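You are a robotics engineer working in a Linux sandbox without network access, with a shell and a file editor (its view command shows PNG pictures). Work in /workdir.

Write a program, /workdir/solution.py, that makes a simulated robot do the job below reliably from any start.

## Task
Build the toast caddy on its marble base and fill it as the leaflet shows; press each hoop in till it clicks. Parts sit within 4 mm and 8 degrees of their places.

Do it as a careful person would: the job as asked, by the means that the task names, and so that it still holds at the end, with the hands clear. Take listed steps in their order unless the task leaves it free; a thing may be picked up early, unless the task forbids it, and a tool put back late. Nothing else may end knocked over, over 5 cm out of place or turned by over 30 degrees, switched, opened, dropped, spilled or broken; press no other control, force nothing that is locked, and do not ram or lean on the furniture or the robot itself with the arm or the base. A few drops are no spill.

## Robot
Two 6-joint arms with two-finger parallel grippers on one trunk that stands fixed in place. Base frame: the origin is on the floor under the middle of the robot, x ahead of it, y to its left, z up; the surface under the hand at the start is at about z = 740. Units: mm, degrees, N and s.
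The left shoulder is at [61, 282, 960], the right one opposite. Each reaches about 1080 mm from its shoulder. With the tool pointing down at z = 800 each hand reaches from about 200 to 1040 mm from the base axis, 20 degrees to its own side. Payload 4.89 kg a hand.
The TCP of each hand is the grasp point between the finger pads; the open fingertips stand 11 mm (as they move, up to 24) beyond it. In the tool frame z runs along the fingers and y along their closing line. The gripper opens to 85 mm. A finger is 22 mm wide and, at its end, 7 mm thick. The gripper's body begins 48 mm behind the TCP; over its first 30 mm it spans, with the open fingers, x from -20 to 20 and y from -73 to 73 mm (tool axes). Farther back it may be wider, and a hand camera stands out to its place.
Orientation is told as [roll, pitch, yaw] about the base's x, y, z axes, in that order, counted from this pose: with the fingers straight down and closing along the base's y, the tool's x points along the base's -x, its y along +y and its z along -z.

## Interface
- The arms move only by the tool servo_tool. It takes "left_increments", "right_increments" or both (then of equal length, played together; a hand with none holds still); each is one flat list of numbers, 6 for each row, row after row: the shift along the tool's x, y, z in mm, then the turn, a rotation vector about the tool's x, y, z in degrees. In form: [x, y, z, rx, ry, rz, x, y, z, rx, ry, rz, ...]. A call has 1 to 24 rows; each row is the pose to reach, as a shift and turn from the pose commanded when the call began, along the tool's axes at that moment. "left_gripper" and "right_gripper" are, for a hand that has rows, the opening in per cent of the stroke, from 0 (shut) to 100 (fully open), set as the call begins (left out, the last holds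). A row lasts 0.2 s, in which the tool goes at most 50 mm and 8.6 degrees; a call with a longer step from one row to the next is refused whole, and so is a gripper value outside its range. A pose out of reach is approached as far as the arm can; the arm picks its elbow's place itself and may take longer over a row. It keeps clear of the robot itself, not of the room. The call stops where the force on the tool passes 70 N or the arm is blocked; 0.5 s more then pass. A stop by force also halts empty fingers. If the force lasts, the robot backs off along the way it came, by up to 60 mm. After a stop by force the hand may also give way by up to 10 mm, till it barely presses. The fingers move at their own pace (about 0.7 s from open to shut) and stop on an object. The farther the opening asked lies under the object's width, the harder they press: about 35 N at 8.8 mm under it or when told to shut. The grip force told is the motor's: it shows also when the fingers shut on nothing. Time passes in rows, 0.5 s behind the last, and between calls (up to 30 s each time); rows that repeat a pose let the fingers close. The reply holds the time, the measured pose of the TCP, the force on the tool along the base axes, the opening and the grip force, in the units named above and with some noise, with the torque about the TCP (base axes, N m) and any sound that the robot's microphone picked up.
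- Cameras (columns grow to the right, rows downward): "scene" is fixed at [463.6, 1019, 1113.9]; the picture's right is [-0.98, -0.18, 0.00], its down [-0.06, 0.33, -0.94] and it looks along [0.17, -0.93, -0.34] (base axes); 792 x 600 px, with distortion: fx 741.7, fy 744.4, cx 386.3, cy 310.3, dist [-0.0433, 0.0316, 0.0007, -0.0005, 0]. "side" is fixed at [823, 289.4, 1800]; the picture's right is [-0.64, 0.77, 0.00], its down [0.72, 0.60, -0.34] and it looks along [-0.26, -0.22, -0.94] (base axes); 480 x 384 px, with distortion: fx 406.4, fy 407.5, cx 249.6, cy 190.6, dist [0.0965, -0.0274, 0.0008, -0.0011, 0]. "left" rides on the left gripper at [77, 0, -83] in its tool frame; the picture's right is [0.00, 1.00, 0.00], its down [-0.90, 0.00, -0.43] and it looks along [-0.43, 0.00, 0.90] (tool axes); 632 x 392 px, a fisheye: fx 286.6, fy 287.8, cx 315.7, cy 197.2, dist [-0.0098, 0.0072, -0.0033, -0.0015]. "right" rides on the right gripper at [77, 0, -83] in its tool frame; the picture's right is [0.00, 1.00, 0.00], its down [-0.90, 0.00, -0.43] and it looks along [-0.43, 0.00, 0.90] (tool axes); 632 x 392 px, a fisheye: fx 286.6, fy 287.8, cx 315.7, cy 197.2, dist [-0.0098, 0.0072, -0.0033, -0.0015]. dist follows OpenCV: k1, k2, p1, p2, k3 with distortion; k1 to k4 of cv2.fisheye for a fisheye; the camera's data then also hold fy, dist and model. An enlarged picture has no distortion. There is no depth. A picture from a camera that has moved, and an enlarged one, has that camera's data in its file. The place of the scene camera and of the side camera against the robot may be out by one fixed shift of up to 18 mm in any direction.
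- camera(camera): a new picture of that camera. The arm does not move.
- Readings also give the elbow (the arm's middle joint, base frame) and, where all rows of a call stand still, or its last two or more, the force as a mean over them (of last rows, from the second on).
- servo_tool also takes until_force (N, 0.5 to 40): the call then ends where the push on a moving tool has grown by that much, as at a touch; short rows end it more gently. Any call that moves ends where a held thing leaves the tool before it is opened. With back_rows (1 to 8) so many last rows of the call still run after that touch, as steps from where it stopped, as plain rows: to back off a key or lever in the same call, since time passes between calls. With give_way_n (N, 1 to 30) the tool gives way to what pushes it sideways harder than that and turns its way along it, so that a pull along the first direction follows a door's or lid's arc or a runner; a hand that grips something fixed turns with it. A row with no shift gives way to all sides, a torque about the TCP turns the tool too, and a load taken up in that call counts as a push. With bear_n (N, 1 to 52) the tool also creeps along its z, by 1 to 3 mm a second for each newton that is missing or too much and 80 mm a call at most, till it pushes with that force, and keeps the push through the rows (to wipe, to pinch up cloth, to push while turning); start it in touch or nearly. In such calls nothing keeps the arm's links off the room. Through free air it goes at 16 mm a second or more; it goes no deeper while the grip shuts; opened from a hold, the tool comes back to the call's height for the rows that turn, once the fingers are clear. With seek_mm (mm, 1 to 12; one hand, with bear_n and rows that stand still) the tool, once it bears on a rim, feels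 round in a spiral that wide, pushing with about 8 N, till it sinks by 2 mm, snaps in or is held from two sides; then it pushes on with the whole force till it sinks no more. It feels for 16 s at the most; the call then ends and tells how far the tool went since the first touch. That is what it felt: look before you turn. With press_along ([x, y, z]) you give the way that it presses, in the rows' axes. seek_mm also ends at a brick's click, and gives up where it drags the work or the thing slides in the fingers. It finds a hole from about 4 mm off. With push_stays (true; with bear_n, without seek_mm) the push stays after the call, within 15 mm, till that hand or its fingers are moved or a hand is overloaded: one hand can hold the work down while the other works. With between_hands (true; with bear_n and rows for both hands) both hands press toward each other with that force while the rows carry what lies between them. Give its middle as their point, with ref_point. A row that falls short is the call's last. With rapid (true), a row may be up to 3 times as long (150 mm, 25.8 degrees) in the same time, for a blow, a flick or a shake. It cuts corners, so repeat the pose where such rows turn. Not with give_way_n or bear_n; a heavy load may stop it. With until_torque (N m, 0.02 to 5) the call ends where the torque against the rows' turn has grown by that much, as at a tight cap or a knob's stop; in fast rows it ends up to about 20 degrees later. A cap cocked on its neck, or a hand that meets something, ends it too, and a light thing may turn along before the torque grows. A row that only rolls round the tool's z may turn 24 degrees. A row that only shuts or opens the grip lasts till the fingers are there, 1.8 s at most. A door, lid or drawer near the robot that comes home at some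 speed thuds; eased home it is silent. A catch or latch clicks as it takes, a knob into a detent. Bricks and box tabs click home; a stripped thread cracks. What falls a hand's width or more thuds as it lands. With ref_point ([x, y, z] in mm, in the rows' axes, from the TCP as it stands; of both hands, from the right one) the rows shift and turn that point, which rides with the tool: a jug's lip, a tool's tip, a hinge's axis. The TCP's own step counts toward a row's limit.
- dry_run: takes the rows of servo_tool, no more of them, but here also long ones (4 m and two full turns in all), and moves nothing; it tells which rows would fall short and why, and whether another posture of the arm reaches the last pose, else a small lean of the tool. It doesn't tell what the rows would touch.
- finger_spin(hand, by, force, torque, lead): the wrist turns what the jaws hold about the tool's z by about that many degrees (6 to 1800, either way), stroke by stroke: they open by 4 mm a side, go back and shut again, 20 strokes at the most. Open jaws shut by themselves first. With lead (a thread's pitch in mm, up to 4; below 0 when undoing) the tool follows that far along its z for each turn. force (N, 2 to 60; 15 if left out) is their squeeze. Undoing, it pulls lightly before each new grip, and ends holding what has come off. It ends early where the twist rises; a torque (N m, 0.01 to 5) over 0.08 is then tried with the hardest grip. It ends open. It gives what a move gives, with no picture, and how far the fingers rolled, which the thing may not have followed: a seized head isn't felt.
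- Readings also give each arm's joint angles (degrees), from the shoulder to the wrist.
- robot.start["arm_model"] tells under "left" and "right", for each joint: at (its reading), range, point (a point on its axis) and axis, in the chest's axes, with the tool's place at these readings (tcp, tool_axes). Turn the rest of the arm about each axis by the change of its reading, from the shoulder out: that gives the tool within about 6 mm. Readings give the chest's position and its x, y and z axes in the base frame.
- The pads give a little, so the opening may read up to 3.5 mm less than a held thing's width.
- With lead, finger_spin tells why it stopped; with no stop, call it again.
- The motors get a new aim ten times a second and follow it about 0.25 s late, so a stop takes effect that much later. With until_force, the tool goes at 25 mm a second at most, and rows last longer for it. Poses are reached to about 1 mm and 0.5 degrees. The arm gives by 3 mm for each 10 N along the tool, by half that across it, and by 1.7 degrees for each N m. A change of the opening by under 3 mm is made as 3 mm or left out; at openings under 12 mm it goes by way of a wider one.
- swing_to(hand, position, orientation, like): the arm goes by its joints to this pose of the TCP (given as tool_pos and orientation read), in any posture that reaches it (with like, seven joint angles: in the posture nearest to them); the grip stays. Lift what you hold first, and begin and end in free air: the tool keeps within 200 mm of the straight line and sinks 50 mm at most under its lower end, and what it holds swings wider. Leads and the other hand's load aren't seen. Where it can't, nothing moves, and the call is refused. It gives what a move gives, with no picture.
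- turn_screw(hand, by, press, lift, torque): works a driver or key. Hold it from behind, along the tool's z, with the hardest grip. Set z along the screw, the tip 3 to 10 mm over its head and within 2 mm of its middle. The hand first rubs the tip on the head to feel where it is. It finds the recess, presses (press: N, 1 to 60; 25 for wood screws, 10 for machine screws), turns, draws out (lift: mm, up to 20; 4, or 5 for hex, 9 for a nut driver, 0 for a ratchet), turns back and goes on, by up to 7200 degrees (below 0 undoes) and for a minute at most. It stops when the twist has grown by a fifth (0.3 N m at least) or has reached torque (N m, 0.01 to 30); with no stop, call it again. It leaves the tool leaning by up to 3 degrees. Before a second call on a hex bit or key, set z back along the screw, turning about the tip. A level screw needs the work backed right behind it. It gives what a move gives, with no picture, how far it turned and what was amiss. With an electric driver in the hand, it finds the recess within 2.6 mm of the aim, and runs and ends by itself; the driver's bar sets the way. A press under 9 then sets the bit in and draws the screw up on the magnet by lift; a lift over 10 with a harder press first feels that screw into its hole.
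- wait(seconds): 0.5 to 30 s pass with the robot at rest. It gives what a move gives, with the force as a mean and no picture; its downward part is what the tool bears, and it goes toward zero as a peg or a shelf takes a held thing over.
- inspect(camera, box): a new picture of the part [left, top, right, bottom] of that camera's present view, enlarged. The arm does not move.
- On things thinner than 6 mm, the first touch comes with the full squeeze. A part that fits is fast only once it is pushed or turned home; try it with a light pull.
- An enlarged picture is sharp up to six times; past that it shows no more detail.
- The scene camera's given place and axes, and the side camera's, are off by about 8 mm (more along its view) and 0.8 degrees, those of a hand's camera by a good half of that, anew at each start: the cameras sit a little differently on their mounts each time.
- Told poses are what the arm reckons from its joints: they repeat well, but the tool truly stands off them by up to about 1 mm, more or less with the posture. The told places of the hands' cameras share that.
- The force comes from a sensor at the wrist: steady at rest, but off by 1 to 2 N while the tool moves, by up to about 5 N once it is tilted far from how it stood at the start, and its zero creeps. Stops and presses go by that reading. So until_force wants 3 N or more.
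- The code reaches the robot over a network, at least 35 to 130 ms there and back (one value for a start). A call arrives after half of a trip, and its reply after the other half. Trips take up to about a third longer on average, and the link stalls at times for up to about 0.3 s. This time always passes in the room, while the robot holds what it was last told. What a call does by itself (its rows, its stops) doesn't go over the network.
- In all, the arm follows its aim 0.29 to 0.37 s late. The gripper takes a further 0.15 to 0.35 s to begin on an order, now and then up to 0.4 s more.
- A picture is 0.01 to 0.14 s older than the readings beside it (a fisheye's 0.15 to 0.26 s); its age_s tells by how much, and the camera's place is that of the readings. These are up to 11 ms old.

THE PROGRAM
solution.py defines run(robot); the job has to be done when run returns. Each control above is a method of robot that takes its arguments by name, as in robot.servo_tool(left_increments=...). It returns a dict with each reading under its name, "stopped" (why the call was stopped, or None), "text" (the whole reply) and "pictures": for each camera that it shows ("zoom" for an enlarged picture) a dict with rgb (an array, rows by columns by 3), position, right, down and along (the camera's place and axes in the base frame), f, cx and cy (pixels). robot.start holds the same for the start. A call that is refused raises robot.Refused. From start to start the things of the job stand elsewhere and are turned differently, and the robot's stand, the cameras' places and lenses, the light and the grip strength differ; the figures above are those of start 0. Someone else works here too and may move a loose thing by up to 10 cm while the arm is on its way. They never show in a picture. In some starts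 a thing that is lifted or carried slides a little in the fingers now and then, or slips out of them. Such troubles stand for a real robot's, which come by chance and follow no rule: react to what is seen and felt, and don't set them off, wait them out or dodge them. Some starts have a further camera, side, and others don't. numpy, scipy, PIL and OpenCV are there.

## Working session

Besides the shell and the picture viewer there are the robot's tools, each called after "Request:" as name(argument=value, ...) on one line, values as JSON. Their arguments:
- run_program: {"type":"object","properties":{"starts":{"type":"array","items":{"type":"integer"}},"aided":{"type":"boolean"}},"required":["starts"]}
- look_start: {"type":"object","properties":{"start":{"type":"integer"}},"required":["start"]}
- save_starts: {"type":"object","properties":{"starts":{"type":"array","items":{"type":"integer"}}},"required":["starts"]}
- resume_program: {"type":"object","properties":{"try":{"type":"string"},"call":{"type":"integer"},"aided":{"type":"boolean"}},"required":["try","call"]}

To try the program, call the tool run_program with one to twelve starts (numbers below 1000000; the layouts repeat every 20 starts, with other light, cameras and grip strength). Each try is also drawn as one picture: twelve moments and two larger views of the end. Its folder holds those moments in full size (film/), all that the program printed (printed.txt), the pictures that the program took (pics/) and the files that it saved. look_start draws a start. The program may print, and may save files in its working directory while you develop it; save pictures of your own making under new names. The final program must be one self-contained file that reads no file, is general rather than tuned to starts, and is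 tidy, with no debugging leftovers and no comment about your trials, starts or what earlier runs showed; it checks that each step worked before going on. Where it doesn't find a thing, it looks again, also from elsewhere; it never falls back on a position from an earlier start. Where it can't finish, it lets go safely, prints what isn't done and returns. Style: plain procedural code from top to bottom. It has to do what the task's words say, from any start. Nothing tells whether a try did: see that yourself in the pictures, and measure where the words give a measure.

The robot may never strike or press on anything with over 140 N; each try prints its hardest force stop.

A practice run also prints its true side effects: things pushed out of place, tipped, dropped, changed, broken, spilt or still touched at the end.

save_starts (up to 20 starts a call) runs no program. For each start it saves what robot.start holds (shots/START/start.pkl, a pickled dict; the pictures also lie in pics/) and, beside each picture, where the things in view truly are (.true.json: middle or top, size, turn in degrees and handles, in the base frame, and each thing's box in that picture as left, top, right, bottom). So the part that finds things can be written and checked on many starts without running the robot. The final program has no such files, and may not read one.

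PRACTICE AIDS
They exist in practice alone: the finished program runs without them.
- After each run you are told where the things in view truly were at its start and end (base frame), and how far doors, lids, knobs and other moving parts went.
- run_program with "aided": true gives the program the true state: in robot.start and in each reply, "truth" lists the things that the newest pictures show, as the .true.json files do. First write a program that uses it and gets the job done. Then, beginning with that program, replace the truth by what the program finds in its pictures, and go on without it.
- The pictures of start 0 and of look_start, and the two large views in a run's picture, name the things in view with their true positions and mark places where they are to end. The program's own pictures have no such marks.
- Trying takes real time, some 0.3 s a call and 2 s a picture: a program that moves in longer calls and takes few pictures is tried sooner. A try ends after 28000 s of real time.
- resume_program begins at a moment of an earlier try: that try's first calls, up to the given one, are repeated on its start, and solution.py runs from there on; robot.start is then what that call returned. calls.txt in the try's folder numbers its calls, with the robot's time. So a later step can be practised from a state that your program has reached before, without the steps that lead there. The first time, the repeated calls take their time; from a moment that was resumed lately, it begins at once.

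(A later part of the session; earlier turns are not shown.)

```bash
cd /workdir && cat src/e_task.py
```

```text
# ---------------------------------------------------------------- taking parts

def nearer_hand(point):
    return "left" if point[1] > 0 else "right"


def obstacles(part):
    """Points on what stands near the pots."""
    clouds = [placed(state["base"], flat_grid((-48, -113), (49, 114), 0, 4.0)).reshape(-1, 3)]
    clouds += [placed(shifted(state["base"], (0, (slot - 2) * HOOP_PITCH, -HOLE_DEPTH)), hoop_line())
               for slot in state["hoops"]]
    if "stand" in state:
        clouds.append(placed(state["stand"], flat_grid((-45, -130), (46, 131), 0, 4.0)).reshape(-1, 3))
    if "rack" in state:
        clouds += [placed(state["rack"], flat_grid((-90, -120), (55, 121), z, 5.0)).reshape(-1, 3) for z in (28, 76)]
    ball = POT_SIZE * 0.6 * unit(np.random.default_rng(0).normal(size=(300, 3)))
    clouds += [pose[0] + ball for name, pose in state["pots"].items() if name != part["name"]]
    return np.vstack(clouds)


def clearance(tool, opening, points):
    """How near the open hand comes to the points on its way down to this pose."""
    points = local(tool, points)
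    points[:, 1] = abs(points[:, 1])
    tip = fingertip_reach(POT_SIZE)
    boxes = [((-11, 20, -500), (11, opening / 2 + 13, tip)), ((-20, 20, -500), (20, 73, tip - 38)),
             ((-45, 0, -500), (105, 45, -55))]
    return min(np.linalg.norm(points - np.clip(points, low, high), axis=1).min() for low, high in boxes)


def pot_grip(part, pose):
    """The tool's pose for taking the pot: along its axis if it stands, across it near the bottom if it lies."""
    axis = pose[1][:, 2]
    if axis[2] > 0.7:
        tools = [compose((pose[0], frame_along(axis) @ yawed(yaw)), part["grip"]) for yaw in range(-90, 91, 10)]
    else:
        up = unit(UP - axis * axis[2])
        position = pose[0] - 10 * axis + (fingertip_reach(POT_SIZE) - 10) * up
        tools = [(position, np.column_stack([x, np.cross(-up, x), -up])) for x in (axis, -axis)]
        tools = [tool for tool in tools if abs(yaw_and_tilt(tool[1])[0]) < 115]
    points = obstacles(part)
    return max(tools, key=lambda tool: min(clearance(tool, part["wide"], points), 15)
               - 0.02 * abs(yaw_and_tilt(tool[1])[0]))


def grip_gently(hand):
    """Closes on toast in small steps, till the pads just hold it."""
    opening = TOAST_THICKNESS - 0.3
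    for _ in range(7):
        set_opening(hand, opening)
        if grip_force(hand) > 1.8:
            return
        opening -= 0.6
    raise Setback("there is no toast between the fingers")


def close_on(hand, part, pose):
    in_hand = compose(inverse(tool_pose(hand)), pose)
    if part["kind"] == "toast":
        grip_gently(hand)
    else:
        set_opening(hand, 0)
        width = WIRE if part["kind"] == "hoop" else POT_SIZE
        if abs(opening_of(hand) - width) > 3:
            raise Setback(f"the fingers did not close on the {part['kind']}")
    state["held"][hand] = part, in_hand


def pick(hand, part, pose, tool):
    """Comes down along the fingers, makes sure that the part is still there, grips it and lifts it."""
    make_room(hand, tool[0])
    travel(hand, shifted(tool, (0, 0, -65)), part["wide"])
    settle(hand, shifted(tool, (0, 0, -65)), 3.0)
    if feel(hand, tool):
        raise Setback("the hand met something on its way down")
    outline = above(hoop_outline, STAND_SIZE[2] + 2) if part["kind"] == "hoop" else part["outline"]
    found, support = fit(outline, pose, [look(hand, placed(pose, part["box"]))], (1, 1, 0.1, 1, 0.3, 1))
    if support < 0.45 or np.linalg.norm(found[0] - pose[0]) > 4:
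        raise Setback(f"the {part['kind']} is not where it was")
    aside = local(tool_pose(hand), placed(found, local(pose, placed(tool, (0, 0, 12)))))[1]
    if abs(aside) > 1.2:
        move(hand, shifted(tool_pose(hand), (0, aside, 0)))
    close_on(hand, part, found)
    if feel(hand, moved_by(hand, 32 * UP), 12):
        raise Setback(f"the {part['kind']} does not come free")


def held_pose(hand):
    return compose(tool_pose(hand), state["held"][hand][1])


def tool_for(hand, pose):
    """The tool's pose that puts the held part at this pose."""
    return compose(pose, inverse(state["held"][hand][1]))


def let_go(hand):
    part, _ = state["held"].pop(hand)
    set_opening(hand, part["loose"])


def hand_over(giver):
    """Passes a part that is held crosswise to the other hand, which takes it by its top.
    The hands lean towards each other, so that neither has to lie level."""
    taker, side = other(giver), side_of(giver)
    part, in_hand = state["held"][giver]
    camera_on_top = in_hand[1][0, 2] > 0
    lean = turn([-45 * side, 0, 0])
    middle = np.array([520.0, 0.0, state["table"] + 160])
    rotation = lean @ yawed(-90 * side if camera_on_top else 90 * side) @ DOWN
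    park(taker)
    travel(giver, (middle - rotation @ in_hand[0], rotation))
    top = held_pose(giver)[1][:, 2]
    taking = lean.T @ yawed(-90 * side) @ DOWN
    travel(taker, (middle + 150 * top, taking), part["wide"])
    pose, support = fit(part["outline"], held_pose(giver), [look(taker, placed(held_pose(giver), part["box"]))],
                        (2, 2, 2, 3, 3, 0))
    rotation = turn(unit(np.cross(-taking[:, 2], pose[1][:, 2])) * angle_between(-taking[:, 2], pose[1][:, 2])) @ taking
    pose = pose[0], rotation @ DOWN
    tool = shifted(compose(pose, part["grip"]), (0, 0, -2))
    move(taker, shifted(tool, (0, 0, -45)))
    settle(taker, shifted(tool, (0, 0, -45)))
    if feel(taker, tool):
        raise Setback("the hands met")
    close_on(taker, part, pose)
    let_go(giver)
    move(giver, shifted(tool_pose(giver), (0, 0, -80)), step=20.0)
    park(giver)


def fetch(part):
    """Finds the part and takes it, upright, into a hand."""
    if part["kind"] == "pot":
        pose = find_pot(part)
        if pose is None:
            raise Setback(f"the {part['name']} is not to be seen")
        hand = nearer_hand(pose[0])
        pose = pose[0], frame_along(mouth_direction(hand, part, pose))
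        tool = pot_grip(part, pose)
        if pose[1][2, 2] > 0.7:
            pick(hand, part, (pose[0], tool[1] @ DOWN), tool)
        else:
            pick(hand, part, pose, tool)
            hand_over(hand)
    else:
        hand = part["hand"]
        pose = hoop_in_stand(hand) if part["kind"] == "hoop" else toast_in_rack(hand)
        if pose is None:
            raise Setback(f"no {part['kind']} is to be seen")
        pick(hand, part, pose, compose(pose, part["grip"]))


# ---------------------------------------------------------------- putting parts in

def watch(hand, part):
    """Stations the free hand so that its camera sees the part's place from the side."""
    if part["kind"] == "pot":
        target, yaw = placed(place_of(part), (0, 0, 20)), 25
    else:
        target, yaw = placed(state["base"], (0, 0, 30 if part["kind"] == "hoop" else 60)), 62
    goal = viewpoint(hand, target, yaw_of(state["base"]) - yaw * side_of(hand), 58, 305)
    if miss(hand, goal) > 5:
        travel(hand, goal, STROKE)


def locate_base(hand):
    """Makes sure, with the camera of the hand that is over it, where the base is."""
    base = refit_base(look(hand, top_corners(state["base"], BASE_SIZE)))
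    if base is None:
        state["base moved"] = True
        raise Setback("the base is not where it was")
    state["base"] = base


def two_views(hand, part, pose):
    """The part and the base as both cameras see them. The base's pose is taken anew from the hand's own view."""
    corners = np.vstack([placed(pose, part["box"]), top_corners(state["base"], BASE_SIZE)])
    own = look(hand, corners)
    state["base"] = refit_base(own) or state["base"]
    return [own, registered(look(other(hand), corners))]


def measure_in_hand(hand):
    part, _ = state["held"][hand]
    pose = held_pose(hand)
    pivot = local(pose, placed(tool_pose(hand), (0, 0, 12)))
    pose, support = fit(part["outline"], pose, two_views(hand, part, pose), (2, 1.2, 2, 2, 4, 1), pivot)
    if support < 0.45:
        raise Setback(f"the {part['kind']} is not seen in the hand")
    state["held"][hand] = part, compose(inverse(tool_pose(hand)), pose)


def line_up(hand, part, gap):
    """Brings the held part to `gap` over its place, and corrects for how it sits in the fingers."""
    if feel(hand, tool_for(hand, shifted(place_of(part), (0, 0, gap)))):
        raise Setback(f"the {part['kind']} met something over its place")
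    for _ in range(3):
        measure_in_hand(hand)
        goal = tool_for(hand, shifted(place_of(part), (0, 0, gap)))
        error = miss(hand, goal)
        settle(hand, goal)
        if error < 4:
            break
    foot = (0, 0, part["box"][0, 2])
    for _ in range(3):
        shift = (placed(place_of(part), foot) - placed(held_pose(hand), foot)) * [1, 1, 0]
        if np.linalg.norm(shift) > 0.72:
            move(hand, moved_by(hand, shift))


def push_till_click(hand, most, travel_limit):
    """Presses down a little at a time, till the click is heard, the force is reached or the way is used up."""
    start = tool_pose(hand)
    for _ in range(int(travel_limit / 2)):
        if state["clicked"] or state["reply"][hand + "_wrist_force"][2] > most:
            break
        servo(hand, [np.append(-2 * UP @ start[1], np.zeros(3))] * 2)


def press_hoop(hand, part):
    """Presses on the middle of the bar with the shut fingertips."""
    hoop = shifted(place_of(part), (0, 0, HOOP_HEIGHT + fingertip_reach(0)))
    tool = compose(hoop, (np.zeros(3), yawed(90) @ DOWN))
    rise(hand, tool[0][2] + 20)
    move(hand, shifted(tool, (0, 0, -20)), 0)
    settle(hand, shifted(tool, (0, 0, -20)))
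    if feel(hand, shifted(tool, (0, 0, 4))):
        push_till_click(hand, 55, 30)


def put_in(hand, part):
    gap = {"hoop": HOLE_DEPTH + 7, "pot": WELL_DEPTH + 7, "toast": HOOP_HEIGHT - HOLE_DEPTH + 30}[part["kind"]]
    watch(other(hand), part)
    travel(hand, tool_for(hand, place_of(part)))
    locate_base(hand)
    line_up(hand, part, gap)
    state["clicked"] = False
    height = local(place_of(part), held_pose(hand)[0])[2]
    feel(hand, moved_by(hand, -(height + (0.5 if part["kind"] == "toast" else 3)) * UP))
    if local(place_of(part), held_pose(hand)[0])[2] > 6:
        raise Setback(f"the {part['kind']} does not go in")
    if part["kind"] == "hoop":
        push_till_click(hand, 0.45 * grip_force(hand), 10)
    let_go(hand)
    if part["kind"] == "hoop" and not state["clicked"]:
        press_hoop(hand, part)
    rise(hand, clear_height(hand))


def check_seat(hand, part):
    views = two_views(hand, part, place_of(part))
    place = place_of(part)
    outline = above(part["outline"], 2 - part["place"][0][2])
    pose, support = fit(outline, place, views, (1.5, 1.5, 1.5, 2, 2, 1))
    shift, rotation = compose(inverse(place), pose)
    if support < 0.35 or np.linalg.norm(shift) > 3 or np.linalg.norm(turn_vector(rotation)) > 6:
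        raise Setback(f"the {part['kind']} does not sit in its place")


def recover():
    for hand in HANDS:
        if hand not in state["held"] and opening_of(hand) < 14:
            set_opening(hand, 15.5)
        rise(hand, clear_height(hand))


def install(part):
    if not state["held"]:
        fetch(part)
    hand = next(iter(state["held"]))
    put_in(hand, part)
    if part["kind"] == "hoop":
        state["hoops"].add(part["slot"])
    if part["kind"] == "pot":
        state["pots"][part["name"]] = place_of(part)
    try:
        check_seat(hand, part)
    except Setback as setback:
        print("CHECK", setback)


def persist(name, step, *arguments):
    for _ in range(4):
        try:
            step(*arguments)
            return True
        except Setback as setback:
            print(f"{name}: {setback}")
            recover()
    return False


def run(robot):
    state.clear()
    state.update(robot=robot, reply=dict(robot.start), table=TABLE_Z, base=None, held={}, hoops=set(), pots={},
                 clicked=False, lens={hand: robot.start["pictures"][hand] for hand in HANDS},
                 balance={hand: np.ones(3, np.float32) for hand in HANDS})
    state["mount"] = {hand: compose(inverse(tool_pose(hand)), camera_pose(state["lens"][hand])) for hand in HANDS}
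    state["base"] = spot_base([make_view(hand, state["lens"][hand]) for hand in HANDS])[0]
    for hand in ("right", "left"):
        if not persist("camera", calibrate_camera, hand):
            return
    for part in make_parts():
        if not persist(part["name"], install, part):
            print("not done:", part["name"])
            if state["held"]:
                return
    for hand in HANDS:
        park(hand)
```

```bash
cd /workdir && ls runs runs/010_start0 runs/010_start0/film; cat dev/off.py dev/show.py m.py; awk '/> install/{c++} c>=6' runs/010_start4/log.txt | cut -c1-220 | head -90
```

```text
runs:
002_start1
003_start3
004_start3
005_start10
005_start11
005_start12
005_start6
005_start7
005_start8
007_start3
008_start3
009_start3
010_start0
010_start1
010_start4
010_start9

runs/010_start0:
calls.txt
film
film.png
log.pkl
log.txt
pics
printed.txt
solution.py

runs/010_start0/film:
00_0s.png
01_30s.png
02_57s.png
03_83s.png
04_107s.png
05_138s.png
06_168s.png
07_214s.png
08_269s.png
09_339s.png
10_419s.png
11_500s.png
import sys,json,glob,pickle,time,os
for f in sorted(glob.glob('/workdir/src/[a-w]*.py')): exec(compile(open(f).read(),f,'exec'))
def things(s):
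    seen={}
    for f in glob.glob(f'/workdir/shots/{s}/pics/*.true.json'):
        for t in json.load(open(f))['things']: seen[(t['name'],tuple(t['centre']))]=t
    return list(seen.values())
def setup(d):
    state.clear(); state.update(reply=dict(d),mount={},hoops=set(),table=740.,held={},balance={h:np.ones(3,np.float32) for h in HANDS})
    for h in HANDS: state['mount'][h]=compose(inverse(tool_pose(h)),camera_pose(d['pictures'][h]))
    state['told_mount']=dict(state['mount'])
def oldview(c,p,o,z,w=85):
    state['reply'].update({c+'_tool_pos':p,c+'_orientation':o,c+'_width':w}); return make_view(c,z)
def draw(view,outline,pose,im=None,col=(0,255,0)):
    im=view['rgb'][:,:,::-1].copy() if im is None else im
    for p,n,l,hw in outline(local(pose,eye_pose(view)[0])):
        for q in ([p] if not hw else [p+n*hw,p-n*hw]):
            P=placed(pose,q)
            for (u,v),hid in zip(project(view,P),behind_gripper(view,P)): cv2.circle(im,(int(u*16),int(v*16)),20,(0,0,255) if hid else col,-1,cv2.LINE_AA,4)
    return im
def sheet(ims,cols,cell,out='/workdir/v/a.png'):
    ims=[cv2.resize(i,(cell,int(cell*i.shape[0]/i.shape[1])),interpolation=cv2.INTER_AREA) for i in ims]; rows=[]
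    for i in range(0,len(ims),cols):
        r=ims[i:i+cols]; c=np.zeros((max(x.shape[0] for x in r),cell*cols,3),np.uint8)
        for j,x in enumerate(r): c[:x.shape[0],j*cell:(j+1)*cell]=x
        rows.append(c)
    cv2.imwrite(out,np.vstack(rows))
def ps(pose): return '%s %s'%(pose[0].round(1),Rotation.from_matrix(pose[1]).as_euler('xyz',degrees=True).round(1))
np.set_printoptions(suppress=True,linewidth=160)
def load(run):
    run=sorted(glob.glob(f'/workdir/runs/{run}*'))[-1]
    L=pickle.load(open(run+'/log.pkl','rb')); state.clear(); state.update(L['state']); state.update(hoops=set(),held={},pots={}); return L
def getview(L,i,tool=None):
    q=dict(L['views'][i]); q['rgb']=cv2.imdecode(q['jpg'],1); q['image']=cv2.GaussianBlur(q['rgb']*state['balance'][q['hand']],(0,0),.7)
    if tool is not None: q['tool']=tool
    return q
def getfit(L,k):
    f=L['fits'][k]; state['hoops']=f['hoops']; state['mount']=f['mount']; n,kw=f['outline']; kw=dict(kw); lv=kw.pop('above',None); kw.pop('buried',None)
    o=partial(globals()[n],**{a:(globals()[b] if isinstance(b,str) else b) for a,b in kw.items()})
    V=[getview(L,i,t) for i,t in f['views']]
    for v,l in zip(V,f.get('load',[])):
        if l is not None: v['load']=l
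    return f,(o if lv is None else above(o,lv)),V
def label(im,t): cv2.putText(im,str(t),(4,22),0,.7,(0,255,255),2); return im
def err(L,v,key,pose,off=0):
    c=placed(pose,(0,0,off)); T=[t for t in v['truth'] if key in t['name']]
    if not T: return ''
    t=min(T,key=lambda t:np.linalg.norm(c-t['centre'])); return 'ERR %s tilt %s'%((c-t['centre']).round(1),t['tilt'])
def resid(o,pose,V,reach=2.5):
    r=[];P=[];W=[]
    for v in V:
        p,n,t=edge_table(o,pose,v,reach); a,w=strongest_edges(t); r.append(a); P.append(local(pose,p)); W.append(w)
    return np.concatenate(r),np.vstack(P),np.concatenate(W)
exec(open('/workdir/dev/off.py').read())
# show.py run cols cell f12 v3 ...
L=load(sys.argv[1]); ims=[]
for a in sys.argv[4:]:
    if a[0]=='v': ims.append(label(getview(L,int(a[1:]))['rgb'][:,:,::-1].copy(),a))
    else:
        f,o,V=getfit(L,int(a[1:]))
        for v in V: ims.append(label(draw(v,o,f['pose']),'%s v%d %.2f'%(a,v['id'],f['support'])))
sheet(ims,int(sys.argv[2]),int(sys.argv[3]))
#!/usr/bin/env python3
import sys,cv2,numpy as np
# m.py out cols cell files...
out,cols,cell=sys.argv[1],int(sys.argv[2]),int(sys.argv[3]); ims=[]
for f in sys.argv[4:]:
    im=cv2.imread(f); s=cell/im.shape[1]; im=cv2.resize(im,None,fx=s,fy=s,interpolation=cv2.INTER_AREA if s<1 else cv2.INTER_CUBIC)[:,:cell]
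    cv2.putText(im,'/'.join(f.split('/')[-3:]).replace('pics/','').replace('.png','')[-34:],(3,14),0,.45,(0,255,255),1); ims.append(im)
rows=[]
for i in range(0,len(ims),cols):
    r=ims[i:i+cols]; H=max(x.shape[0] for x in r); c=np.zeros((H,cell*cols,3),np.uint8)
    for j,x in enumerate(r): c[:x.shape[0],j*cell:j*cell+x.shape[1]]=x
    rows.append(c)
cv2.imwrite(out,np.vstack(rows))
 183.5 #116 > install ['hoop 5']
 183.5 #116 > fetch ['hoop 5']
 185.1 #117   servo left 3 {} [649.1, -27.9, 872.0] [-1.1, 0.0, 10.9] F [0.3, 0.1, -0.9] w 14.0 0.1  
 187.8 #118   servo left 10 {'left_gripper': 100.0} [584.0, 250.2, 960.3] [0.0, -4.1, 30.2] F [-0.1, -0.5, -0.1] w 85.2 0.1  
 187.8 #119 FIT62 hoop_in_stand stand_outline [41] sup 0.99 [634.2, 284.5, 763.7] [0.0, -0.0, 0.0] delta [-0.1, 0.3, 0.0] [0.0, -0.0, -0.1] 
 187.8 #119 FIT63 hoop_in_stand hoop_outline [41] sup 0.07 [634.3, 184.3, 749.8] [-4.9, -0.1, 0.3] delta [0.0, -0.2, 0.0] [-4.9, -0.1, 0.3] ERR [-1.8, 145.1, 3.8] true yaw 12.0 tilt 0
 187.8 #119 FIT64 hoop_in_stand hoop_outline [41] sup 0.08 [634.2, 235.4, 749.8] [4.6, -0.0, -0.7] delta [-0.0, 0.9, 0.0] [4.6, -0.0, -0.7] ERR [0.2, -152.3, -0.1] true yaw 0.0 tilt 0
 187.8 #119 FIT65 hoop_in_stand hoop_outline [41] sup 0.05 [634.0, 284.0, 749.7] [-7.1, -0.1, 0.1] delta [-0.2, -0.4, -0.1] [-7.1, -0.1, 0.1] ERR [-0.0, -96.9, -0.4] true yaw 0.0 tilt 0
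 187.8 #119 FIT66 hoop_in_stand hoop_outline [41] sup 0.04 [633.9, 334.5, 749.7] [-1.3, -0.0, 0.1] delta [-0.2, 0.1, -0.0] [-1.3, -0.0, 0.0] ERR [-0.1, -49.7, -0.1] true yaw 0.0 tilt 0
 187.8 #119 FIT67 hoop_in_stand hoop_outline [41] sup 1.00 [633.9, 384.3, 749.7] [-0.1, -0.1, 0.1] delta [-0.3, -0.2, -0.1] [-0.1, -0.1, 0.1] ERR [-0.2, -0.7, -0.1] true yaw 0.0 tilt 0
 187.8 #119 > pick ['left', 'hoop 5']
 190.0 #120   servo left 7 {'left_gripper': 37.6} [633.8, 384.8, 890.4] [0.1, -0.1, 0.2] F [0.1, 0.1, -0.2] w 32.0 0.1  
 193.9 #121   servo left 16 {'until_force': 5.0} [634.0, 384.3, 825.5] [0.1, -0.1, 0.3] F [0.1, -0.2, 0.0] w 32.0 0.0  
 193.9 #122 FIT68 pick hoop_outline [42] sup 0.91 [633.8, 384.5, 749.7] [-0.2, -0.1, -0.2] delta [-0.0, 0.2, -0.0] [-0.1, -0.0, -0.3] ERR [-0.2, -0.4, -0.1] true yaw 0.0 tilt 0
 195.5 #123   servo left 1 {'left_gripper': 0.0} [634.0, 384.3, 825.5] [0.1, -0.1, 0.3] F [-1.2, -0.2, 2.0] w 4.8 23.8  
 197.9 #124   servo left 9 {'until_force': 12} [634.2, 384.0, 857.3] [0.1, -0.1, 0.3] F [0.1, -0.1, -0.7] w 0.0 20.8 ng left the tool; the commanded pose is now the measured one 
 197.9 #124 PRINT hoop 5: the hoop slipped out of the fingers
 197.9 #124 > recover []
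 199.2 #125   servo left 1 {'left_gripper': 18.2} [634.2, 384.0, 857.3] [0.1, -0.1, 0.3] F [0.0, -0.2, -0.5] w 16.0 0.1  
 200.5 #126   servo left 3 {} [634.1, 383.9, 871.7] [0.1, -0.1, 0.3] F [0.0, 0.5, -0.5] w 16.0 0.0  
 200.5 #126 > install ['hoop 5']
 200.5 #126 > fetch ['hoop 5']
 202.6 #127   servo left 7 {'left_gripper': 100.0} [583.4, 250.4, 959.6] [0.1, -4.7, 30.0] F [-0.6, 0.0, -0.9] w 85.2 0.1  
 202.6 #128 FIT69 hoop_in_stand stand_outline [43] sup 0.99 [634.4, 284.4, 763.7] [0.0, -0.0, 0.1] delta [0.2, -0.1, 0.0] [0.0, -0.0, 0.1] 
 202.6 #128 FIT70 hoop_in_stand hoop_outline [43] sup 0.07 [634.7, 184.3, 749.7] [0.6, -0.0, -0.3] delta [-0.0, -0.1, -0.0] [0.6, -0.0, -0.5] ERR [-1.3, 141.9, 3.9] true yaw 12.0 tilt 0
 202.6 #128 FIT71 hoop_in_stand hoop_outline [43] sup 0.07 [634.6, 234.6, 749.7] [0.8, 0.0, 0.1] delta [0.0, 0.3, -0.1] [0.8, 0.0, -0.0] ERR [0.6, -150.9, -0.1] true yaw 0.0 tilt 0
 202.6 #128 FIT72 hoop_in_stand hoop_outline [43] sup 0.04 [634.3, 284.7, 749.7] [2.3, -0.0, -0.5] delta [-0.1, 0.3, -0.0] [2.3, -0.0, -0.6] ERR [0.3, -101.6, -0.1] true yaw 0.0 tilt 0
 202.6 #128 FIT73 hoop_in_stand hoop_outline [43] sup 0.03 [634.3, 334.1, 749.8] [-3.9, -0.0, -0.1] delta [-0.1, -0.3, 0.1] [-3.9, -0.0, -0.2] ERR [0.2, -48.7, -0.0] true yaw 0.0 tilt 0
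 202.6 #128 FIT74 hoop_in_stand hoop_outline [43] sup 1.00 [633.9, 384.2, 749.7] [-0.0, -0.1, 0.1] delta [-0.3, -0.2, -0.1] [-0.0, -0.1, -0.0] ERR [-0.2, -0.8, -0.1] true yaw 0.0 tilt 0
 202.6 #128 > pick ['left', 'hoop 5']
 204.9 #129   servo left 7 {'left_gripper': 37.6} [633.8, 384.5, 889.8] [-0.3, 0.2, -0.1] F [-0.2, 0.2, -0.3] w 32.0 0.1  
 208.6 #130   servo left 15 {'until_force': 5.0} [634.0, 384.2, 825.2] [-0.3, 0.1, 0.0] F [0.4, 0.3, 0.1] w 32.0 0.0  
 208.6 #131 FIT75 pick hoop_outline [44] sup 0.91 [633.9, 384.6, 749.7] [-0.4, -0.1, -0.4] delta [0.0, 0.3, -0.0] [-0.4, 0.0, -0.5] ERR [-0.1, -0.2, -0.1] true yaw 0.0 tilt 0
 210.2 #132   servo left 1 {'left_gripper': 0.0} [634.0, 384.2, 825.2] [-0.3, 0.1, 0.0] F [0.5, 0.0, -0.1] w 4.8 23.6  
 212.7 #133   servo left 9 {'until_force': 12} [634.1, 384.2, 857.4] [-0.3, 0.2, 0.0] F [-0.2, 0.0, -0.9] w 4.8 22.9  
 212.7 #133 > put_in ['left', 'hoop 5']
 214.5 #134   servo left 5 {} [633.9, 384.2, 922.9] [-0.3, 0.2, 0.0] F [-0.3, 0.4, -0.8] w 4.8 23.3  
 217.8 #135   servo left 13 {} [655.4, -53.6, 923.0] [0.1, 0.2, 11.2] F [0.1, 0.1, -0.6] w 4.8 23.6  
 217.8 #136 FIT76 refit_base base_outline [45] sup 0.92 [645.1, -5.1, 761.7] [-0.0, -0.0, 10.9] delta [-0.1, -0.1, 0.0] [0.0, -0.0, -0.0] ERR [0.1, -0.1, -0.3] true yaw 11.0 tilt 0
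 217.8 #136 > line_up ['left', 'hoop 5', 23.0]
 222.2 #137   servo left 18 {'until_force': 5.0} [654.7, -53.2, 843.5] [0.1, 0.2, 11.2] F [0.0, -0.5, -0.6] w 4.8 23.8  
 222.2 #138 FIT77 refit_base base_outline [46] sup 0.92 [645.0, -5.4, 761.7] [-0.0, -0.0, 10.8] delta [-0.2, -0.3, 0.0] [-0.0, -0.0, -0.0] ERR [-0.0, -0.4, -0.3] true yaw 11.0 tilt 0
 222.2 #139 FIT78 registered base_outline [47] sup 0.81 [643.9, -4.8, 761.7] [0.1, 0.0, 10.7] delta [-0.9, 0.8, -0.1] [0.1, 0.0, -0.1] ERR [-1.1, 0.2, -0.3] true yaw 11.0 tilt 0
 222.2 #139 FIT79 measure_in_hand hoop_outline [46, 47] sup 0.71 [654.9, -51.5, 768.1] [1.5, 0.1, 11.3] delta [0.8, 0.7, 0.1] [1.5, 0.1, 0.5] ERR [0.2, -0.4, 0.3] true yaw 11.0 tilt 2
 223.7 #140   servo left 3 {} [653.3, -51.3, 844.4] [-1.1, 0.1, 10.7] F [-0.1, -0.3, -0.7] w 4.8 23.7  
 225.1 #141   servo left 3 {} [653.0, -52.8, 844.4] [-1.1, 0.1, 10.7] F [-0.3, -0.1, -0.4] w 4.8 23.5  
 227.3 #142   servo left 8 {'until_force': 5.0} [653.3, -52.9, 822.8] [-1.2, 0.1, 10.7] F [-0.1, 0.6, 2.0] w 4.8 23.1 ose now lies on the row's line, as far along as the tool got 
 228.4 #143   servo left 2 {} [653.4, -52.8, 822.4] [-1.2, 0.2, 10.7] F [-0.6, 0.8, 4.3] w 4.8 23.5  
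 229.5 #144   servo left 2 {} [653.6, -52.0, 821.2] [-1.1, 0.2, 10.7] F [-1.2, 4.3, 6.5] w 4.8 23.0  snap
 231.2 #145   servo left 1 {'left_gripper': 16.5} [653.5, -51.9, 821.2] [-1.1, 0.2, 10.7] F [0.0, 0.4, -0.2] w 14.0 0.1  
 232.9 #146   servo left 5 {} [653.3, -53.1, 869.1] [-1.1, 0.2, 10.7] F [0.1, 0.2, -0.6] w 14.0 0.0  
 232.9 #146 > check_seat ['left', 'hoop 5']
 232.9 #147 FIT80 refit_base base_outline [48] sup 0.94 [645.0, -5.3, 761.7] [-0.0, -0.0, 10.8] delta [0.0, 0.1, 0.0] [0.0, -0.0, -0.1] ERR [-0.0, -0.3, -0.3] true yaw 11.0 tilt 0
 232.9 #148 FIT81 registered base_outline [49] sup 0.79 [643.9, -5.0, 761.7] [0.1, 0.0, 10.7] delta [-1.0, 0.5, -0.0] [0.1, 0.0, -0.1] ERR [-1.2, 0.0, -0.3] true yaw 11.0 tilt 0
 232.9 #148 FIT82 check_seat hoop_outline [48, 49] sup 0.99 [653.9, -53.5, 745.5] [-1.0, 0.3, 10.6] delta [-0.3, -1.0, -0.2] [-1.0, 0.3, -0.2] ERR [-0.1, -0.9, -0.3] true yaw 11.0 tilt 0
 232.9 #148 > install ['butter pot']
 232.9 #148 > fetch ['butter pot']
 236.6 #149   servo right 14 {} [480.0, -499.9, 1039.6] [0.1, 0.1, 0.0] F [0.2, -0.4, 0.1] w 85.2 0.0  
 239.7 #150   servo left 12 {'left_gripper': 100.0} [499.5, 219.9, 1049.2] [0.0, -0.2, -0.1] F [0.0, 0.2, -0.3] w 85.2 0.0  
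 239.7 #151 > examine_pot ['left', 'butter pot']
 242.3 #152   servo left 9 {'left_gripper': 100.0} [429.6, 349.7, 1050.7] [0.0, -6.5, -45.0] F [0.5, -0.3, 0.3] w 85.2 0.1  
 246.1 #154   servo left 15 {'left_gripper': 100.0} [437.1, 157.3, 1051.3] [0.1, -6.3, 45.0] F [-0.3, 0.2, -0.2] w 85.2 0.0  
 246.1 #155 FIT83 examine_pot pot_outline [51, 52] sup 0.70 [529.1, 254.9, 767.6] [-1.1, -20.2, 0.4] delta [0.3, -0.1, -0.1] [0.9, -0.7, -0.0] ERR [0.1, -0.1, -0.4] true yaw 81.0 tilt 21
 248.8 #156   servo left 9 {'left_gripper': 100.0} [529.0, 250.8, 904.5] [0.0, 10.6, 0.0] F [0.4, -0.2, -0.2] w 85.2 0.0  
 248.8 #157 FIT84 mouth_direction mouth_outline [53] sup 1.00 [528.7, 254.3, 767.9] [-1.0, -20.2, 0.2] delta [-0.2, -0.5, 0.4] [0.0, 0.0, -0.0] 
 248.8 #157 > pick ['left', 'butter pot']
 251.0 #158   servo left 7 {'left_gripper': 77.6} [498.0, 256.4, 872.0] [-0.9, -20.3, 0.2] F [-1.0, 0.7, -0.2] w 66.4 0.1  
 252.5 #159   servo left 4 {} [497.2, 256.5, 851.8] [-0.9, -20.2, 0.2] F [-0.7, 0.9, 0.1] w 66.4 0.0  
 256.4 #160   servo left 16 {'until_force': 5.0} [521.0, 255.1, 791.2] [-0.9, -20.3, 0.2] F [-0.6, 0.9, 0.6] w 66.4 0.1  
 256.4 #161 FIT85 pick pot_outline [54] sup 0.74 [528.6, 254.5, 767.5] [-0.6, -20.6, 0.2] delta [-0.5, -0.4, 0.0] [0.4, -0.5, 0.1] ERR [-0.4, -0.5, -0.5] true yaw 81.0 tilt 21
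 258.4 #162   servo left 1 {'left_gripper': 0.0} [520.8, 255.1, 791.2] [-0.9, -20.2, 0.2] F [-0.7, 0.9, 0.7] w 43.6 27.1  
 260.9 #163   servo left 9 {'until_force': 12} [521.1, 255.1, 822.9] [-0.9, -20.2, 0.2] F [-1.2, 0.5, -1.7] w 43.6 26.8  
 260.9 #163 > put_in ['left', 'butter pot']
 264.6 #164   servo right 15 {'right_gripper': 100.0} [512.2, -12.2, 913.0] [-0.3, -32.4, 35.9] F [-0.5, -0.7, -0.2] w 85.2 0.1  
 266.6 #165   servo left 6 {} [520.9, 255.2, 906.0] [-0.9, -20.2, 0.2] F [-0.8, 0.3, -1.1] w 43.6 26.5  
 270.1 #166   servo left 14 {} [630.1, 75.1, 906.0] [-0.4, 0.0, -79.2] F [0.1, 0.3, -1.3] w 43.2 27.0  
 270.1 #167 FIT86 refit_base base_outline [55] sup 0.87 [644.5, -5.0, 761.7] [-0.0, -0.0, 10.8] delta [-0.4, 0.4, 0.0] [0.0, 0.0, 0.1] ERR [-0.5, 0.0, -0.3] true yaw 11.0 tilt 0
 270.1 #167 > line_up ['left', 'butter pot', 23.0]
 275.1 #168   servo left 21 {'until_force': 5.0} [629.5, 75.5, 815.2] [-0.4, 0.0, -79.2] F [-0.1, 0.1, -0.9] w 43.2 27.2  
 275.1 #169 FIT87 refit_base base_outline [56] sup 0.81 [644.4, -5.1, 761.7] [-0.0, -0.0, 10.8] delta [-0.1, -0.2, 0.0] [0.0, 0.0, -0.0] ERR [-0.6, -0.1, -0.3] true yaw 11.0 tilt 0
 275.1 #170 FIT88 registered base_outline [57] sup 0.83 [643.9, -4.8, 761.2] [0.0, 0.1, 10.5] delta [-0.4, 0.4, -0.5] [0.0, 0.1, -0.3] ERR [-1.1, 0.2, -0.8] true yaw 11.0 tilt 0
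 275.1 #170 FIT89 measure_in_hand pot_outline [56, 57] sup 0.63 [629.1, 76.2, 787.6] [0.1, -0.6, -79.2] delta [0.3, 0.2, -2.7] [0.2, -0.3, -0.0] ERR [0.1, -0.8, -0.4] true yaw 2.0 tilt 0
 276.6 #171   servo left 3 {} [629.9, 75.5, 818.5] [-0.4, 1.0, -79.2] F [-0.2, -0.6, -1.4] w 43.2 26.7  
 278.8 #172   servo left 8 {'until_force': 5.0} [629.6, 75.7, 795.4] [-0.4, 0.9, -79.2] F [-0.2, 0.2, 0.7] w 43.2 26.7 ose now lies on the row's line, as far along as the tool got 
 280.1 #173   servo left 1 {'left_gripper': 65.9} [629.6, 75.7, 795.4] [-0.4, 0.9, -79.2] F [0.1, -0.1, -0.2] w 55.6 0.1  
 282.0 #174   servo left 6 {} [629.7, 75.6, 872.0] [-0.4, 0.9, -79.2] F [-0.1, 0.1, -0.6] w 55.6 0.1  
 282.0 #174 > check_seat ['left', 'butter pot']
 282.0 #175 FIT90 refit_base base_outline [58] sup 0.82 [644.6, -4.7, 761.7] [-0.0, -0.0, 10.8] delta [0.3, 0.4, -0.0] [0.0, 0.0, -0.1] ERR [-0.4, 0.3, -0.3] true yaw 11.0 tilt 0
 282.0 #176 FIT91 registered base_outline [59] sup 0.84 [643.9, -4.8, 761.3] [0.0, 0.0, 10.5] delta [-0.7, 0.0, -0.4] [0.0, 0.0, -0.3] ERR [-1.1, 0.2, -0.7] true yaw 11.0 tilt 0
 282.0 #176 FIT92 check_seat pot_outline [58, 59] sup 0.87 [628.8, 76.7, 767.2] [-0.7, -1.2, -79.2] delta [0.1, -0.3, -0.6] [-0.7, -1.2, 0.0] ERR [-0.2, -0.3, -0.8] true yaw 2.0 tilt 0
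```

```bash
cd /workdir && cat summ.txt | cut -c1-260 | head -130
```

```text
--- 0 [612.0, 289.5, 1026.9] [627.0, -302.4, 1020.8] [0.0, 0.0, 0.0] [0.0, 0.0, 960.0] [('scene', (600, 792, 3), 742, [464, 1019, 1114]), ('right', (392, 632, 3), 287, [550, -302, 1104]), ('left', (392, 632, 3), 287, [536, 290, 1110]), ('side', (384, 480, 3), 
   black parts board [694.0, 385.0, 752.0] [300.0, 300.0, 24.0] -90.0 0 [740.0, 764.0]
   blue butter pot [599.0, 571.0, 762.0] [44.0, 44.0, 44.0] -144.0 0 [740.0, 784.0]
   blue cooling board [694.0, -205.0, 759.0] [300.0, 300.0, 38.0] -90.0 0 [740.0, 778.0]
   copper hoop [634.0, 285.0, 783.0] [65.0, 5.0, 66.0] 0.0 0 [750.0, 817.0]
   copper hoop [634.0, 335.0, 783.0] [65.0, 5.0, 66.0] 0.0 0 [750.0, 817.0]
   copper hoop [634.0, 385.0, 783.0] [65.0, 5.0, 66.0] 0.0 0 [750.0, 816.0]
   copper hoop [634.0, 435.0, 783.0] [65.0, 5.0, 66.0] 0.0 0 [750.0, 816.0]
   copper hoop [634.0, 485.0, 783.0] [65.0, 5.0, 66.0] 0.0 0 [750.0, 816.0]
   leaflet [959.0, 113.0, 873.0] [420.0, 193.0, 265.0] -93.0 0 [740.0, 1005.0]
   marble caddy base [670.0, 97.0, 751.0] [95.0, 226.0, 22.0] -4.0 0 [740.0, 762.0]
   napkin [676.0, -470.0, 763.0] None None None None
   red jam pot [499.0, 416.0, 762.0] [44.0, 44.0, 44.0] -93.0 90 [732.0, 791.0]
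   toast triangle [675.0, -304.0, 788.0] [135.0, 12.0, 76.0] 0.0 0 [750.0, 826.0]
   toast triangle [675.0, -238.0, 788.0] [135.0, 12.0, 76.0] 0.0 0 [750.0, 826.0]
   toast triangle [675.0, -172.0, 788.0] [135.0, 12.0, 76.0] 0.0 0 [750.0, 826.0]
   toast triangle [675.0, -106.0, 788.0] [135.0, 12.0, 76.0] 0.0 0 [750.0, 826.0]
--- 1 [591.5, 164.2, 1010.7] [543.1, -340.0, 1025.7] [-0.1, 0.0, 0.0] [-0.0, -0.0, 959.9] [('scene', (600, 792, 3), 782, [334, -795, 1166]), ('right', (392, 632, 3), 287, [466, -339, 1108]), ('left', (392, 632, 3), 287, [515, 166, 1094]), ('side', (384, 480, 3
   black parts board [686.0, 297.0, 752.0] [300.0, 300.0, 24.0] -89.0 0 [740.0, 764.0]
   blue butter pot [775.0, 313.0, 772.0] [44.0, 44.0, 44.0] 8.0 0 [750.0, 794.0]
   blue cooling board [693.0, -306.0, 759.0] [300.0, 300.0, 38.0] -90.0 0 [740.0, 778.0]
   copper hoop [623.0, 396.0, 783.0] [65.0, 5.0, 66.0] 1.0 0 [750.0, 816.0]
   copper hoop [625.0, 346.0, 783.0] [65.0, 5.0, 66.0] 1.0 0 [750.0, 816.0]
   copper hoop [626.0, 296.0, 783.0] [65.0, 5.0, 66.0] 1.0 0 [750.0, 816.0]
   copper hoop [627.0, 246.0, 783.0] [65.0, 5.0, 66.0] 1.0 0 [750.0, 817.0]
   copper hoop [628.0, 196.0, 783.0] [65.0, 5.0, 66.0] 1.0 0 [750.0, 817.0]
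   leaflet [954.0, -4.0, 873.0] [420.0, 193.0, 265.0] -90.0 0 [740.0, 1005.0]
   marble caddy base [654.0, -17.0, 751.0] [95.0, 226.0, 22.0] 2.0 0 [740.0, 762.0]
   napkin [676.0, -570.0, 763.0] None None None None
   red jam pot [776.0, 102.0, 762.0] [44.0, 44.0, 44.0] 2.0 90 [732.0, 791.0]
   toast triangle [674.0, -405.0, 788.0] [135.0, 12.0, 76.0] 0.0 0 [750.0, 826.0]
   toast triangle [674.0, -339.0, 788.0] [135.0, 12.0, 76.0] 0.0 0 [750.0, 826.0]
   toast triangle [674.0, -273.0, 788.0] [135.0, 12.0, 76.0] 0.0 0 [750.0, 826.0]
   toast triangle [674.0, -207.0, 788.0] [135.0, 12.0, 76.0] 0.0 0 [750.0, 826.0]
--- 2 [551.9, 97.9, 982.1] [632.7, -431.9, 1001.4] [0.0, 0.0, 0.0] [0.0, 0.1, 959.9] [('scene', (600, 792, 3), 782, [122, -1158, 1266]), ('right', (392, 632, 3), 287, [555, -432, 1084]), ('left', (392, 632, 3), 287, [474, 98, 1065]), ('side', (384, 480, 3), 51
   black parts board [586.0, 246.0, 752.0] [300.0, 300.0, 24.0] -93.0 0 [740.0, 764.0]
   blue butter pot [687.0, 360.0, 772.0] [44.0, 44.0, 44.0] 22.0 0 [750.0, 794.0]
   blue cooling board [594.0, -355.0, 759.0] [300.0, 300.0, 38.0] -90.0 0 [740.0, 778.0]
   copper hoop [520.0, 149.0, 783.0] [65.0, 5.0, 66.0] -3.0 0 [750.0, 817.0]
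   copper hoop [523.0, 199.0, 783.0] [65.0, 5.0, 66.0] -3.0 0 [750.0, 817.0]
   copper hoop [526.0, 249.0, 783.0] [65.0, 5.0, 66.0] -3.0 0 [750.0, 816.0]
   copper hoop [529.0, 299.0, 783.0] [65.0, 5.0, 66.0] -3.0 0 [750.0, 816.0]
   copper hoop [531.0, 349.0, 783.0] [65.0, 5.0, 66.0] -3.0 0 [750.0, 816.0]
   leaflet [858.0, -53.0, 873.0] [420.0, 193.0, 265.0] -90.0 0 [740.0, 1005.0]
   marble caddy base [586.0, -71.0, 751.0] [95.0, 226.0, 22.0] 2.0 0 [740.0, 762.0]
   napkin [576.0, -620.0, 763.0] None None None None
   red jam pot [539.0, 416.0, 767.0] [44.0, 44.0, 44.0] -171.0 19 [738.0, 797.0]
   toast triangle [575.0, -454.0, 788.0] [135.0, 12.0, 76.0] 0.0 0 [750.0, 826.0]
   toast triangle [575.0, -388.0, 788.0] [135.0, 12.0, 76.0] 0.0 0 [750.0, 826.0]
   toast triangle [575.0, -322.0, 788.0] [135.0, 12.0, 76.0] 0.0 0 [750.0, 826.0]
   toast triangle [575.0, -256.0, 788.0] [135.0, 12.0, 76.0] 0.0 0 [750.0, 826.0]
--- 3 [632.9, 223.9, 986.4] [613.1, -245.3, 1039.3] [0.0, 0.0, 0.0] [-0.0, 0.0, 960.0] [('scene', (600, 792, 3), 782, [40, 752, 1076]), ('right', (392, 632, 3), 287, [536, -245, 1122]), ('left', (392, 632, 3), 287, [555, 224, 1069]), ('side', (384, 480, 3), 38
   black parts board [590.0, 345.0, 752.0] [300.0, 300.0, 24.0] -90.0 0 [740.0, 764.0]
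   blue butter pot [640.0, 258.0, 772.0] [44.0, 44.0, 44.0] 98.0 0 [750.0, 794.0]
   blue cooling board [594.0, -255.0, 759.0] [300.0, 300.0, 38.0] -90.0 0 [740.0, 778.0]
   copper hoop [530.0, 245.0, 783.0] [65.0, 5.0, 66.0] 0.0 0 [750.0, 816.0]
   copper hoop [530.0, 295.0, 783.0] [65.0, 5.0, 66.0] 0.0 0 [750.0, 816.0]
   copper hoop [530.0, 345.0, 783.0] [65.0, 5.0, 66.0] 0.0 0 [750.0, 816.0]
   copper hoop [530.0, 395.0, 783.0] [65.0, 5.0, 66.0] 0.0 0 [750.0, 816.0]
   copper hoop [530.0, 445.0, 783.0] [65.0, 5.0, 66.0] 0.0 0 [750.0, 816.0]
   leaflet [860.0, 24.0, 873.0] [420.0, 193.0, 265.0] -90.0 0 [740.0, 1005.0]
   marble caddy base [568.0, 26.0, 751.0] [95.0, 226.0, 22.0] 0.0 0 [740.0, 762.0]
   napkin [576.0, -520.0, 763.0] None None None None
   red jam pot [675.0, 174.0, 767.0] [44.0, 44.0, 44.0] -171.0 16 [738.0, 795.0]
   toast triangle [575.0, -354.0, 788.0] [135.0, 12.0, 76.0] 0.0 0 [750.0, 826.0]
   toast triangle [575.0, -288.0, 788.0] [135.0, 12.0, 76.0] 0.0 0 [750.0, 826.0]
   toast triangle [575.0, -222.0, 788.0] [135.0, 12.0, 76.0] 0.0 0 [750.0, 826.0]
   toast triangle [575.0, -156.0, 788.0] [135.0, 12.0, 76.0] 0.0 0 [750.0, 826.0]
--- 4 [587.4, 223.0, 1074.2] [676.8, -382.7, 1051.9] [0.0, 0.0, 0.0] [0.0, -0.0, 960.0] [('scene', (600, 792, 3), 782, [412, -837, 1060]), ('right', (392, 632, 3), 287, [600, -382, 1135]), ('left', (392, 632, 3), 287, [510, 224, 1157]), ('side', (384, 480, 3),
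   black parts board [694.0, 285.0, 752.0] [300.0, 300.0, 24.0] -90.0 0 [740.0, 764.0]
   blue butter pot [529.0, 255.0, 768.0] [44.0, 44.0, 44.0] 83.0 22 [738.0, 797.0]
   blue cooling board [678.0, -302.0, 759.0] [300.0, 300.0, 38.0] -93.0 0 [740.0, 778.0]
   copper hoop [634.0, 185.0, 783.0] [65.0, 5.0, 66.0] 0.0 0 [750.0, 817.0]
   copper hoop [634.0, 235.0, 783.0] [65.0, 5.0, 66.0] 0.0 0 [750.0, 817.0]
   copper hoop [634.0, 285.0, 783.0] [65.0, 5.0, 66.0] 0.0 0 [750.0, 816.0]
   copper hoop [634.0, 335.0, 783.0] [65.0, 5.0, 66.0] 0.0 0 [750.0, 816.0]
   copper hoop [634.0, 385.0, 783.0] [65.0, 5.0, 66.0] 0.0 0 [750.0, 816.0]
   marble caddy base [645.0, -5.0, 751.0] [95.0, 226.0, 22.0] 11.0 0 [740.0, 762.0]
   napkin [676.0, -570.0, 763.0] None None None None
   red jam pot [501.0, 173.0, 762.0] [44.0, 44.0, 44.0] 91.0 90 [737.0, 787.0]
   toast triangle [653.0, -400.0, 788.0] [135.0, 12.0, 76.0] -3.0 0 [750.0, 826.0]
   toast triangle [657.0, -334.0, 788.0] [135.0, 12.0, 76.0] -3.0 0 [750.0, 826.0]
   toast triangle [661.0, -268.0, 788.0] [135.0, 12.0, 76.0] -3.0 0 [750.0, 826.0]
   toast triangle [665.0, -202.0, 788.0] [135.0, 12.0, 76.0] -3.0 0 [750.0, 826.0]
--- 5 [534.7, 167.2, 1015.1] [625.4, -414.5, 986.1] [0.0, -0.1, 0.1] [0.1, 0.0, 960.0] [('scene', (600, 792, 3), 724, [12, 682, 1180]), ('right', (392, 632, 3), 287, [548, -415, 1069]), ('left', (392, 632, 3), 287, [457, 166, 1098]), ('side', (384, 480, 3), 28
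   black parts board [644.0, 235.0, 752.0] [300.0, 300.0, 24.0] -90.0 0 [740.0, 764.0]
   blue butter pot [603.0, 404.0, 767.0] [44.0, 44.0, 44.0] 153.0 18 [737.0, 797.0]
   blue cooling board [622.0, -349.0, 759.0] [300.0, 300.0, 38.0] -94.0 0 [740.0, 778.0]
   copper hoop [584.0, 135.0, 783.0] [65.0, 5.0, 66.0] 0.0 0 [750.0, 817.0]
   copper hoop [584.0, 185.0, 783.0] [65.0, 5.0, 66.0] 0.0 0 [750.0, 817.0]
   copper hoop [584.0, 235.0, 783.0] [65.0, 5.0, 66.0] 0.0 0 [750.0, 816.0]
   copper hoop [584.0, 285.0, 783.0] [65.0, 5.0, 66.0] 0.0 0 [750.0, 816.0]
   copper hoop [584.0, 335.0, 783.0] [65.0, 5.0, 66.0] 0.0 0 [750.0, 816.0]
   marble caddy base [648.0, -54.0, 751.0] [95.0, 226.0, 22.0] -2.0 0 [740.0, 762.0]
   napkin [627.0, -620.0, 763.0] None None None None
   red jam pot [533.0, -30.0, 762.0] [44.0, 44.0, 44.0] 81.0 0 [740.0, 784.0]
   toast triangle [596.0, -446.0, 788.0] [135.0, 12.0, 76.0] -4.0 0 [750.0, 826.0]
   toast triangle [600.0, -380.0, 788.0] [135.0, 12.0, 76.0] -4.0 0 [750.0, 826.0]
   toast triangle [605.0, -315.0, 788.0] [135.0, 12.0, 76.0] -4.0 0 [750.0, 826.0]
   toast triangle [610.0, -249.0, 788.0] [135.0, 12.0, 76.0] -4.0 0 [750.0, 826.0]
--- 6 [690.9, 288.0, 1046.4] [656.9, -291.6, 995.2] [0.0, 0.0, 0.0] [0.0, 0.0, 959.9] [('scene', (600, 792, 3), 754, [158, 749, 1205]), ('right', (392, 632, 3), 287, [580, -291, 1078]), ('left', (392, 632, 3), 287, [614, 289, 1129]), ('side', (384, 480, 3), 41
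   black parts board [644.0, 285.0, 752.0] [300.0, 300.0, 24.0] -90.0 0 [740.0, 764.0]
   blue butter pot [705.0, 413.0, 772.0] [44.0, 44.0, 44.0] 85.0 0 [750.0, 794.0]
   blue cooling board [623.0, -299.0, 759.0] [300.0, 300.0, 38.0] -86.0 0 [740.0, 778.0]
   copper hoop [584.0, 185.0, 783.0] [65.0, 5.0, 66.0] 0.0 0 [750.0, 817.0]
   copper hoop [584.0, 235.0, 783.0] [65.0, 5.0, 66.0] 0.0 0 [750.0, 816.0]
   copper hoop [584.0, 285.0, 783.0] [65.0, 5.0, 66.0] 0.0 0 [750.0, 816.0]
   copper hoop [584.0, 335.0, 783.0] [65.0, 5.0, 66.0] 0.0 0 [750.0, 816.0]
   copper hoop [584.0, 385.0, 783.0] [65.0, 5.0, 66.0] 0.0 0 [750.0, 816.0]
   leaflet [896.0, -10.0, 873.0] [420.0, 193.0, 265.0] -90.0 0 [740.0, 1005.0]
   marble caddy base [644.0, -2.0, 751.0] [95.0, 226.0, 22.0] 7.0 0 [740.0, 762.0]
   napkin [627.0, -570.0, 763.0] None None None None
   red jam pot [697.0, 245.0, 772.0] [44.0, 44.0, 44.0] 61.0 0 [750.0, 794.0]
   toast triangle [596.0, -202.0, 788.0] [135.0, 12.0, 76.0] 4.0 0 [750.0, 826.0]
   toast triangle [601.0, -267.0, 788.0] [135.0, 12.0, 76.0] 4.0 0 [750.0, 826.0]
   toast triangle [606.0, -333.0, 788.0] [135.0, 12.0, 76.0] 4.0 0 [750.0, 826.0]
   toast triangle [612.0, -399.0, 788.0] [135.0, 12.0, 76.0] 4.0 0 [750.0, 826.0]
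--- 7 [674.6, 310.6, 1046.9] [580.6, -269.3, 1031.9] [0.0, 0.0, 0.0] [-0.2, -0.0, 960.1] [('scene', (600, 792, 3), 774, [314, 949, 1075]), ('right', (392, 632, 3), 287, [503, -268, 1114]), ('left', (392, 632, 3), 287, [598, 312, 1130]), ('side', (384, 480, 3),
   black parts board [694.0, 335.0, 752.0] [300.0, 300.0, 24.0] -90.0 0 [740.0, 764.0]
   blue butter pot [600.0, 519.0, 762.0] [44.0, 44.0, 44.0] -23.0 0 [740.0, 784.0]
   blue cooling board [694.0, -255.0, 759.0] [300.0, 300.0, 38.0] -90.0 0 [740.0, 778.0]
   copper hoop [634.0, 235.0, 783.0] [65.0, 5.0, 66.0] 0.0 0 [750.0, 817.0]
   copper hoop [634.0, 285.0, 783.0] [65.0, 5.0, 66.0] 0.0 0 [750.0, 817.0]
   copper hoop [634.0, 335.0, 783.0] [65.0, 5.0, 66.0] 0.0 0 [750.0, 816.0]
   copper hoop [634.0, 385.0, 783.0] [65.0, 5.0, 66.0] 0.0 0 [750.0, 816.0]
   copper hoop [634.0, 435.0, 783.0] [65.0, 5.0, 66.0] 0.0 0 [750.0, 816.0]
   marble caddy base [675.0, 37.0, 751.0] [95.0, 226.0, 22.0] 8.0 0 [740.0, 762.0]
   napkin [676.0, -520.0, 763.0] None None None None
   red jam pot [720.0, 389.0, 772.0] [44.0, 44.0, 44.0] 104.0 0 [750.0, 794.0]
   toast triangle [675.0, -354.0, 788.0] [135.0, 12.0, 76.0] 0.0 0 [750.0, 826.0]
```

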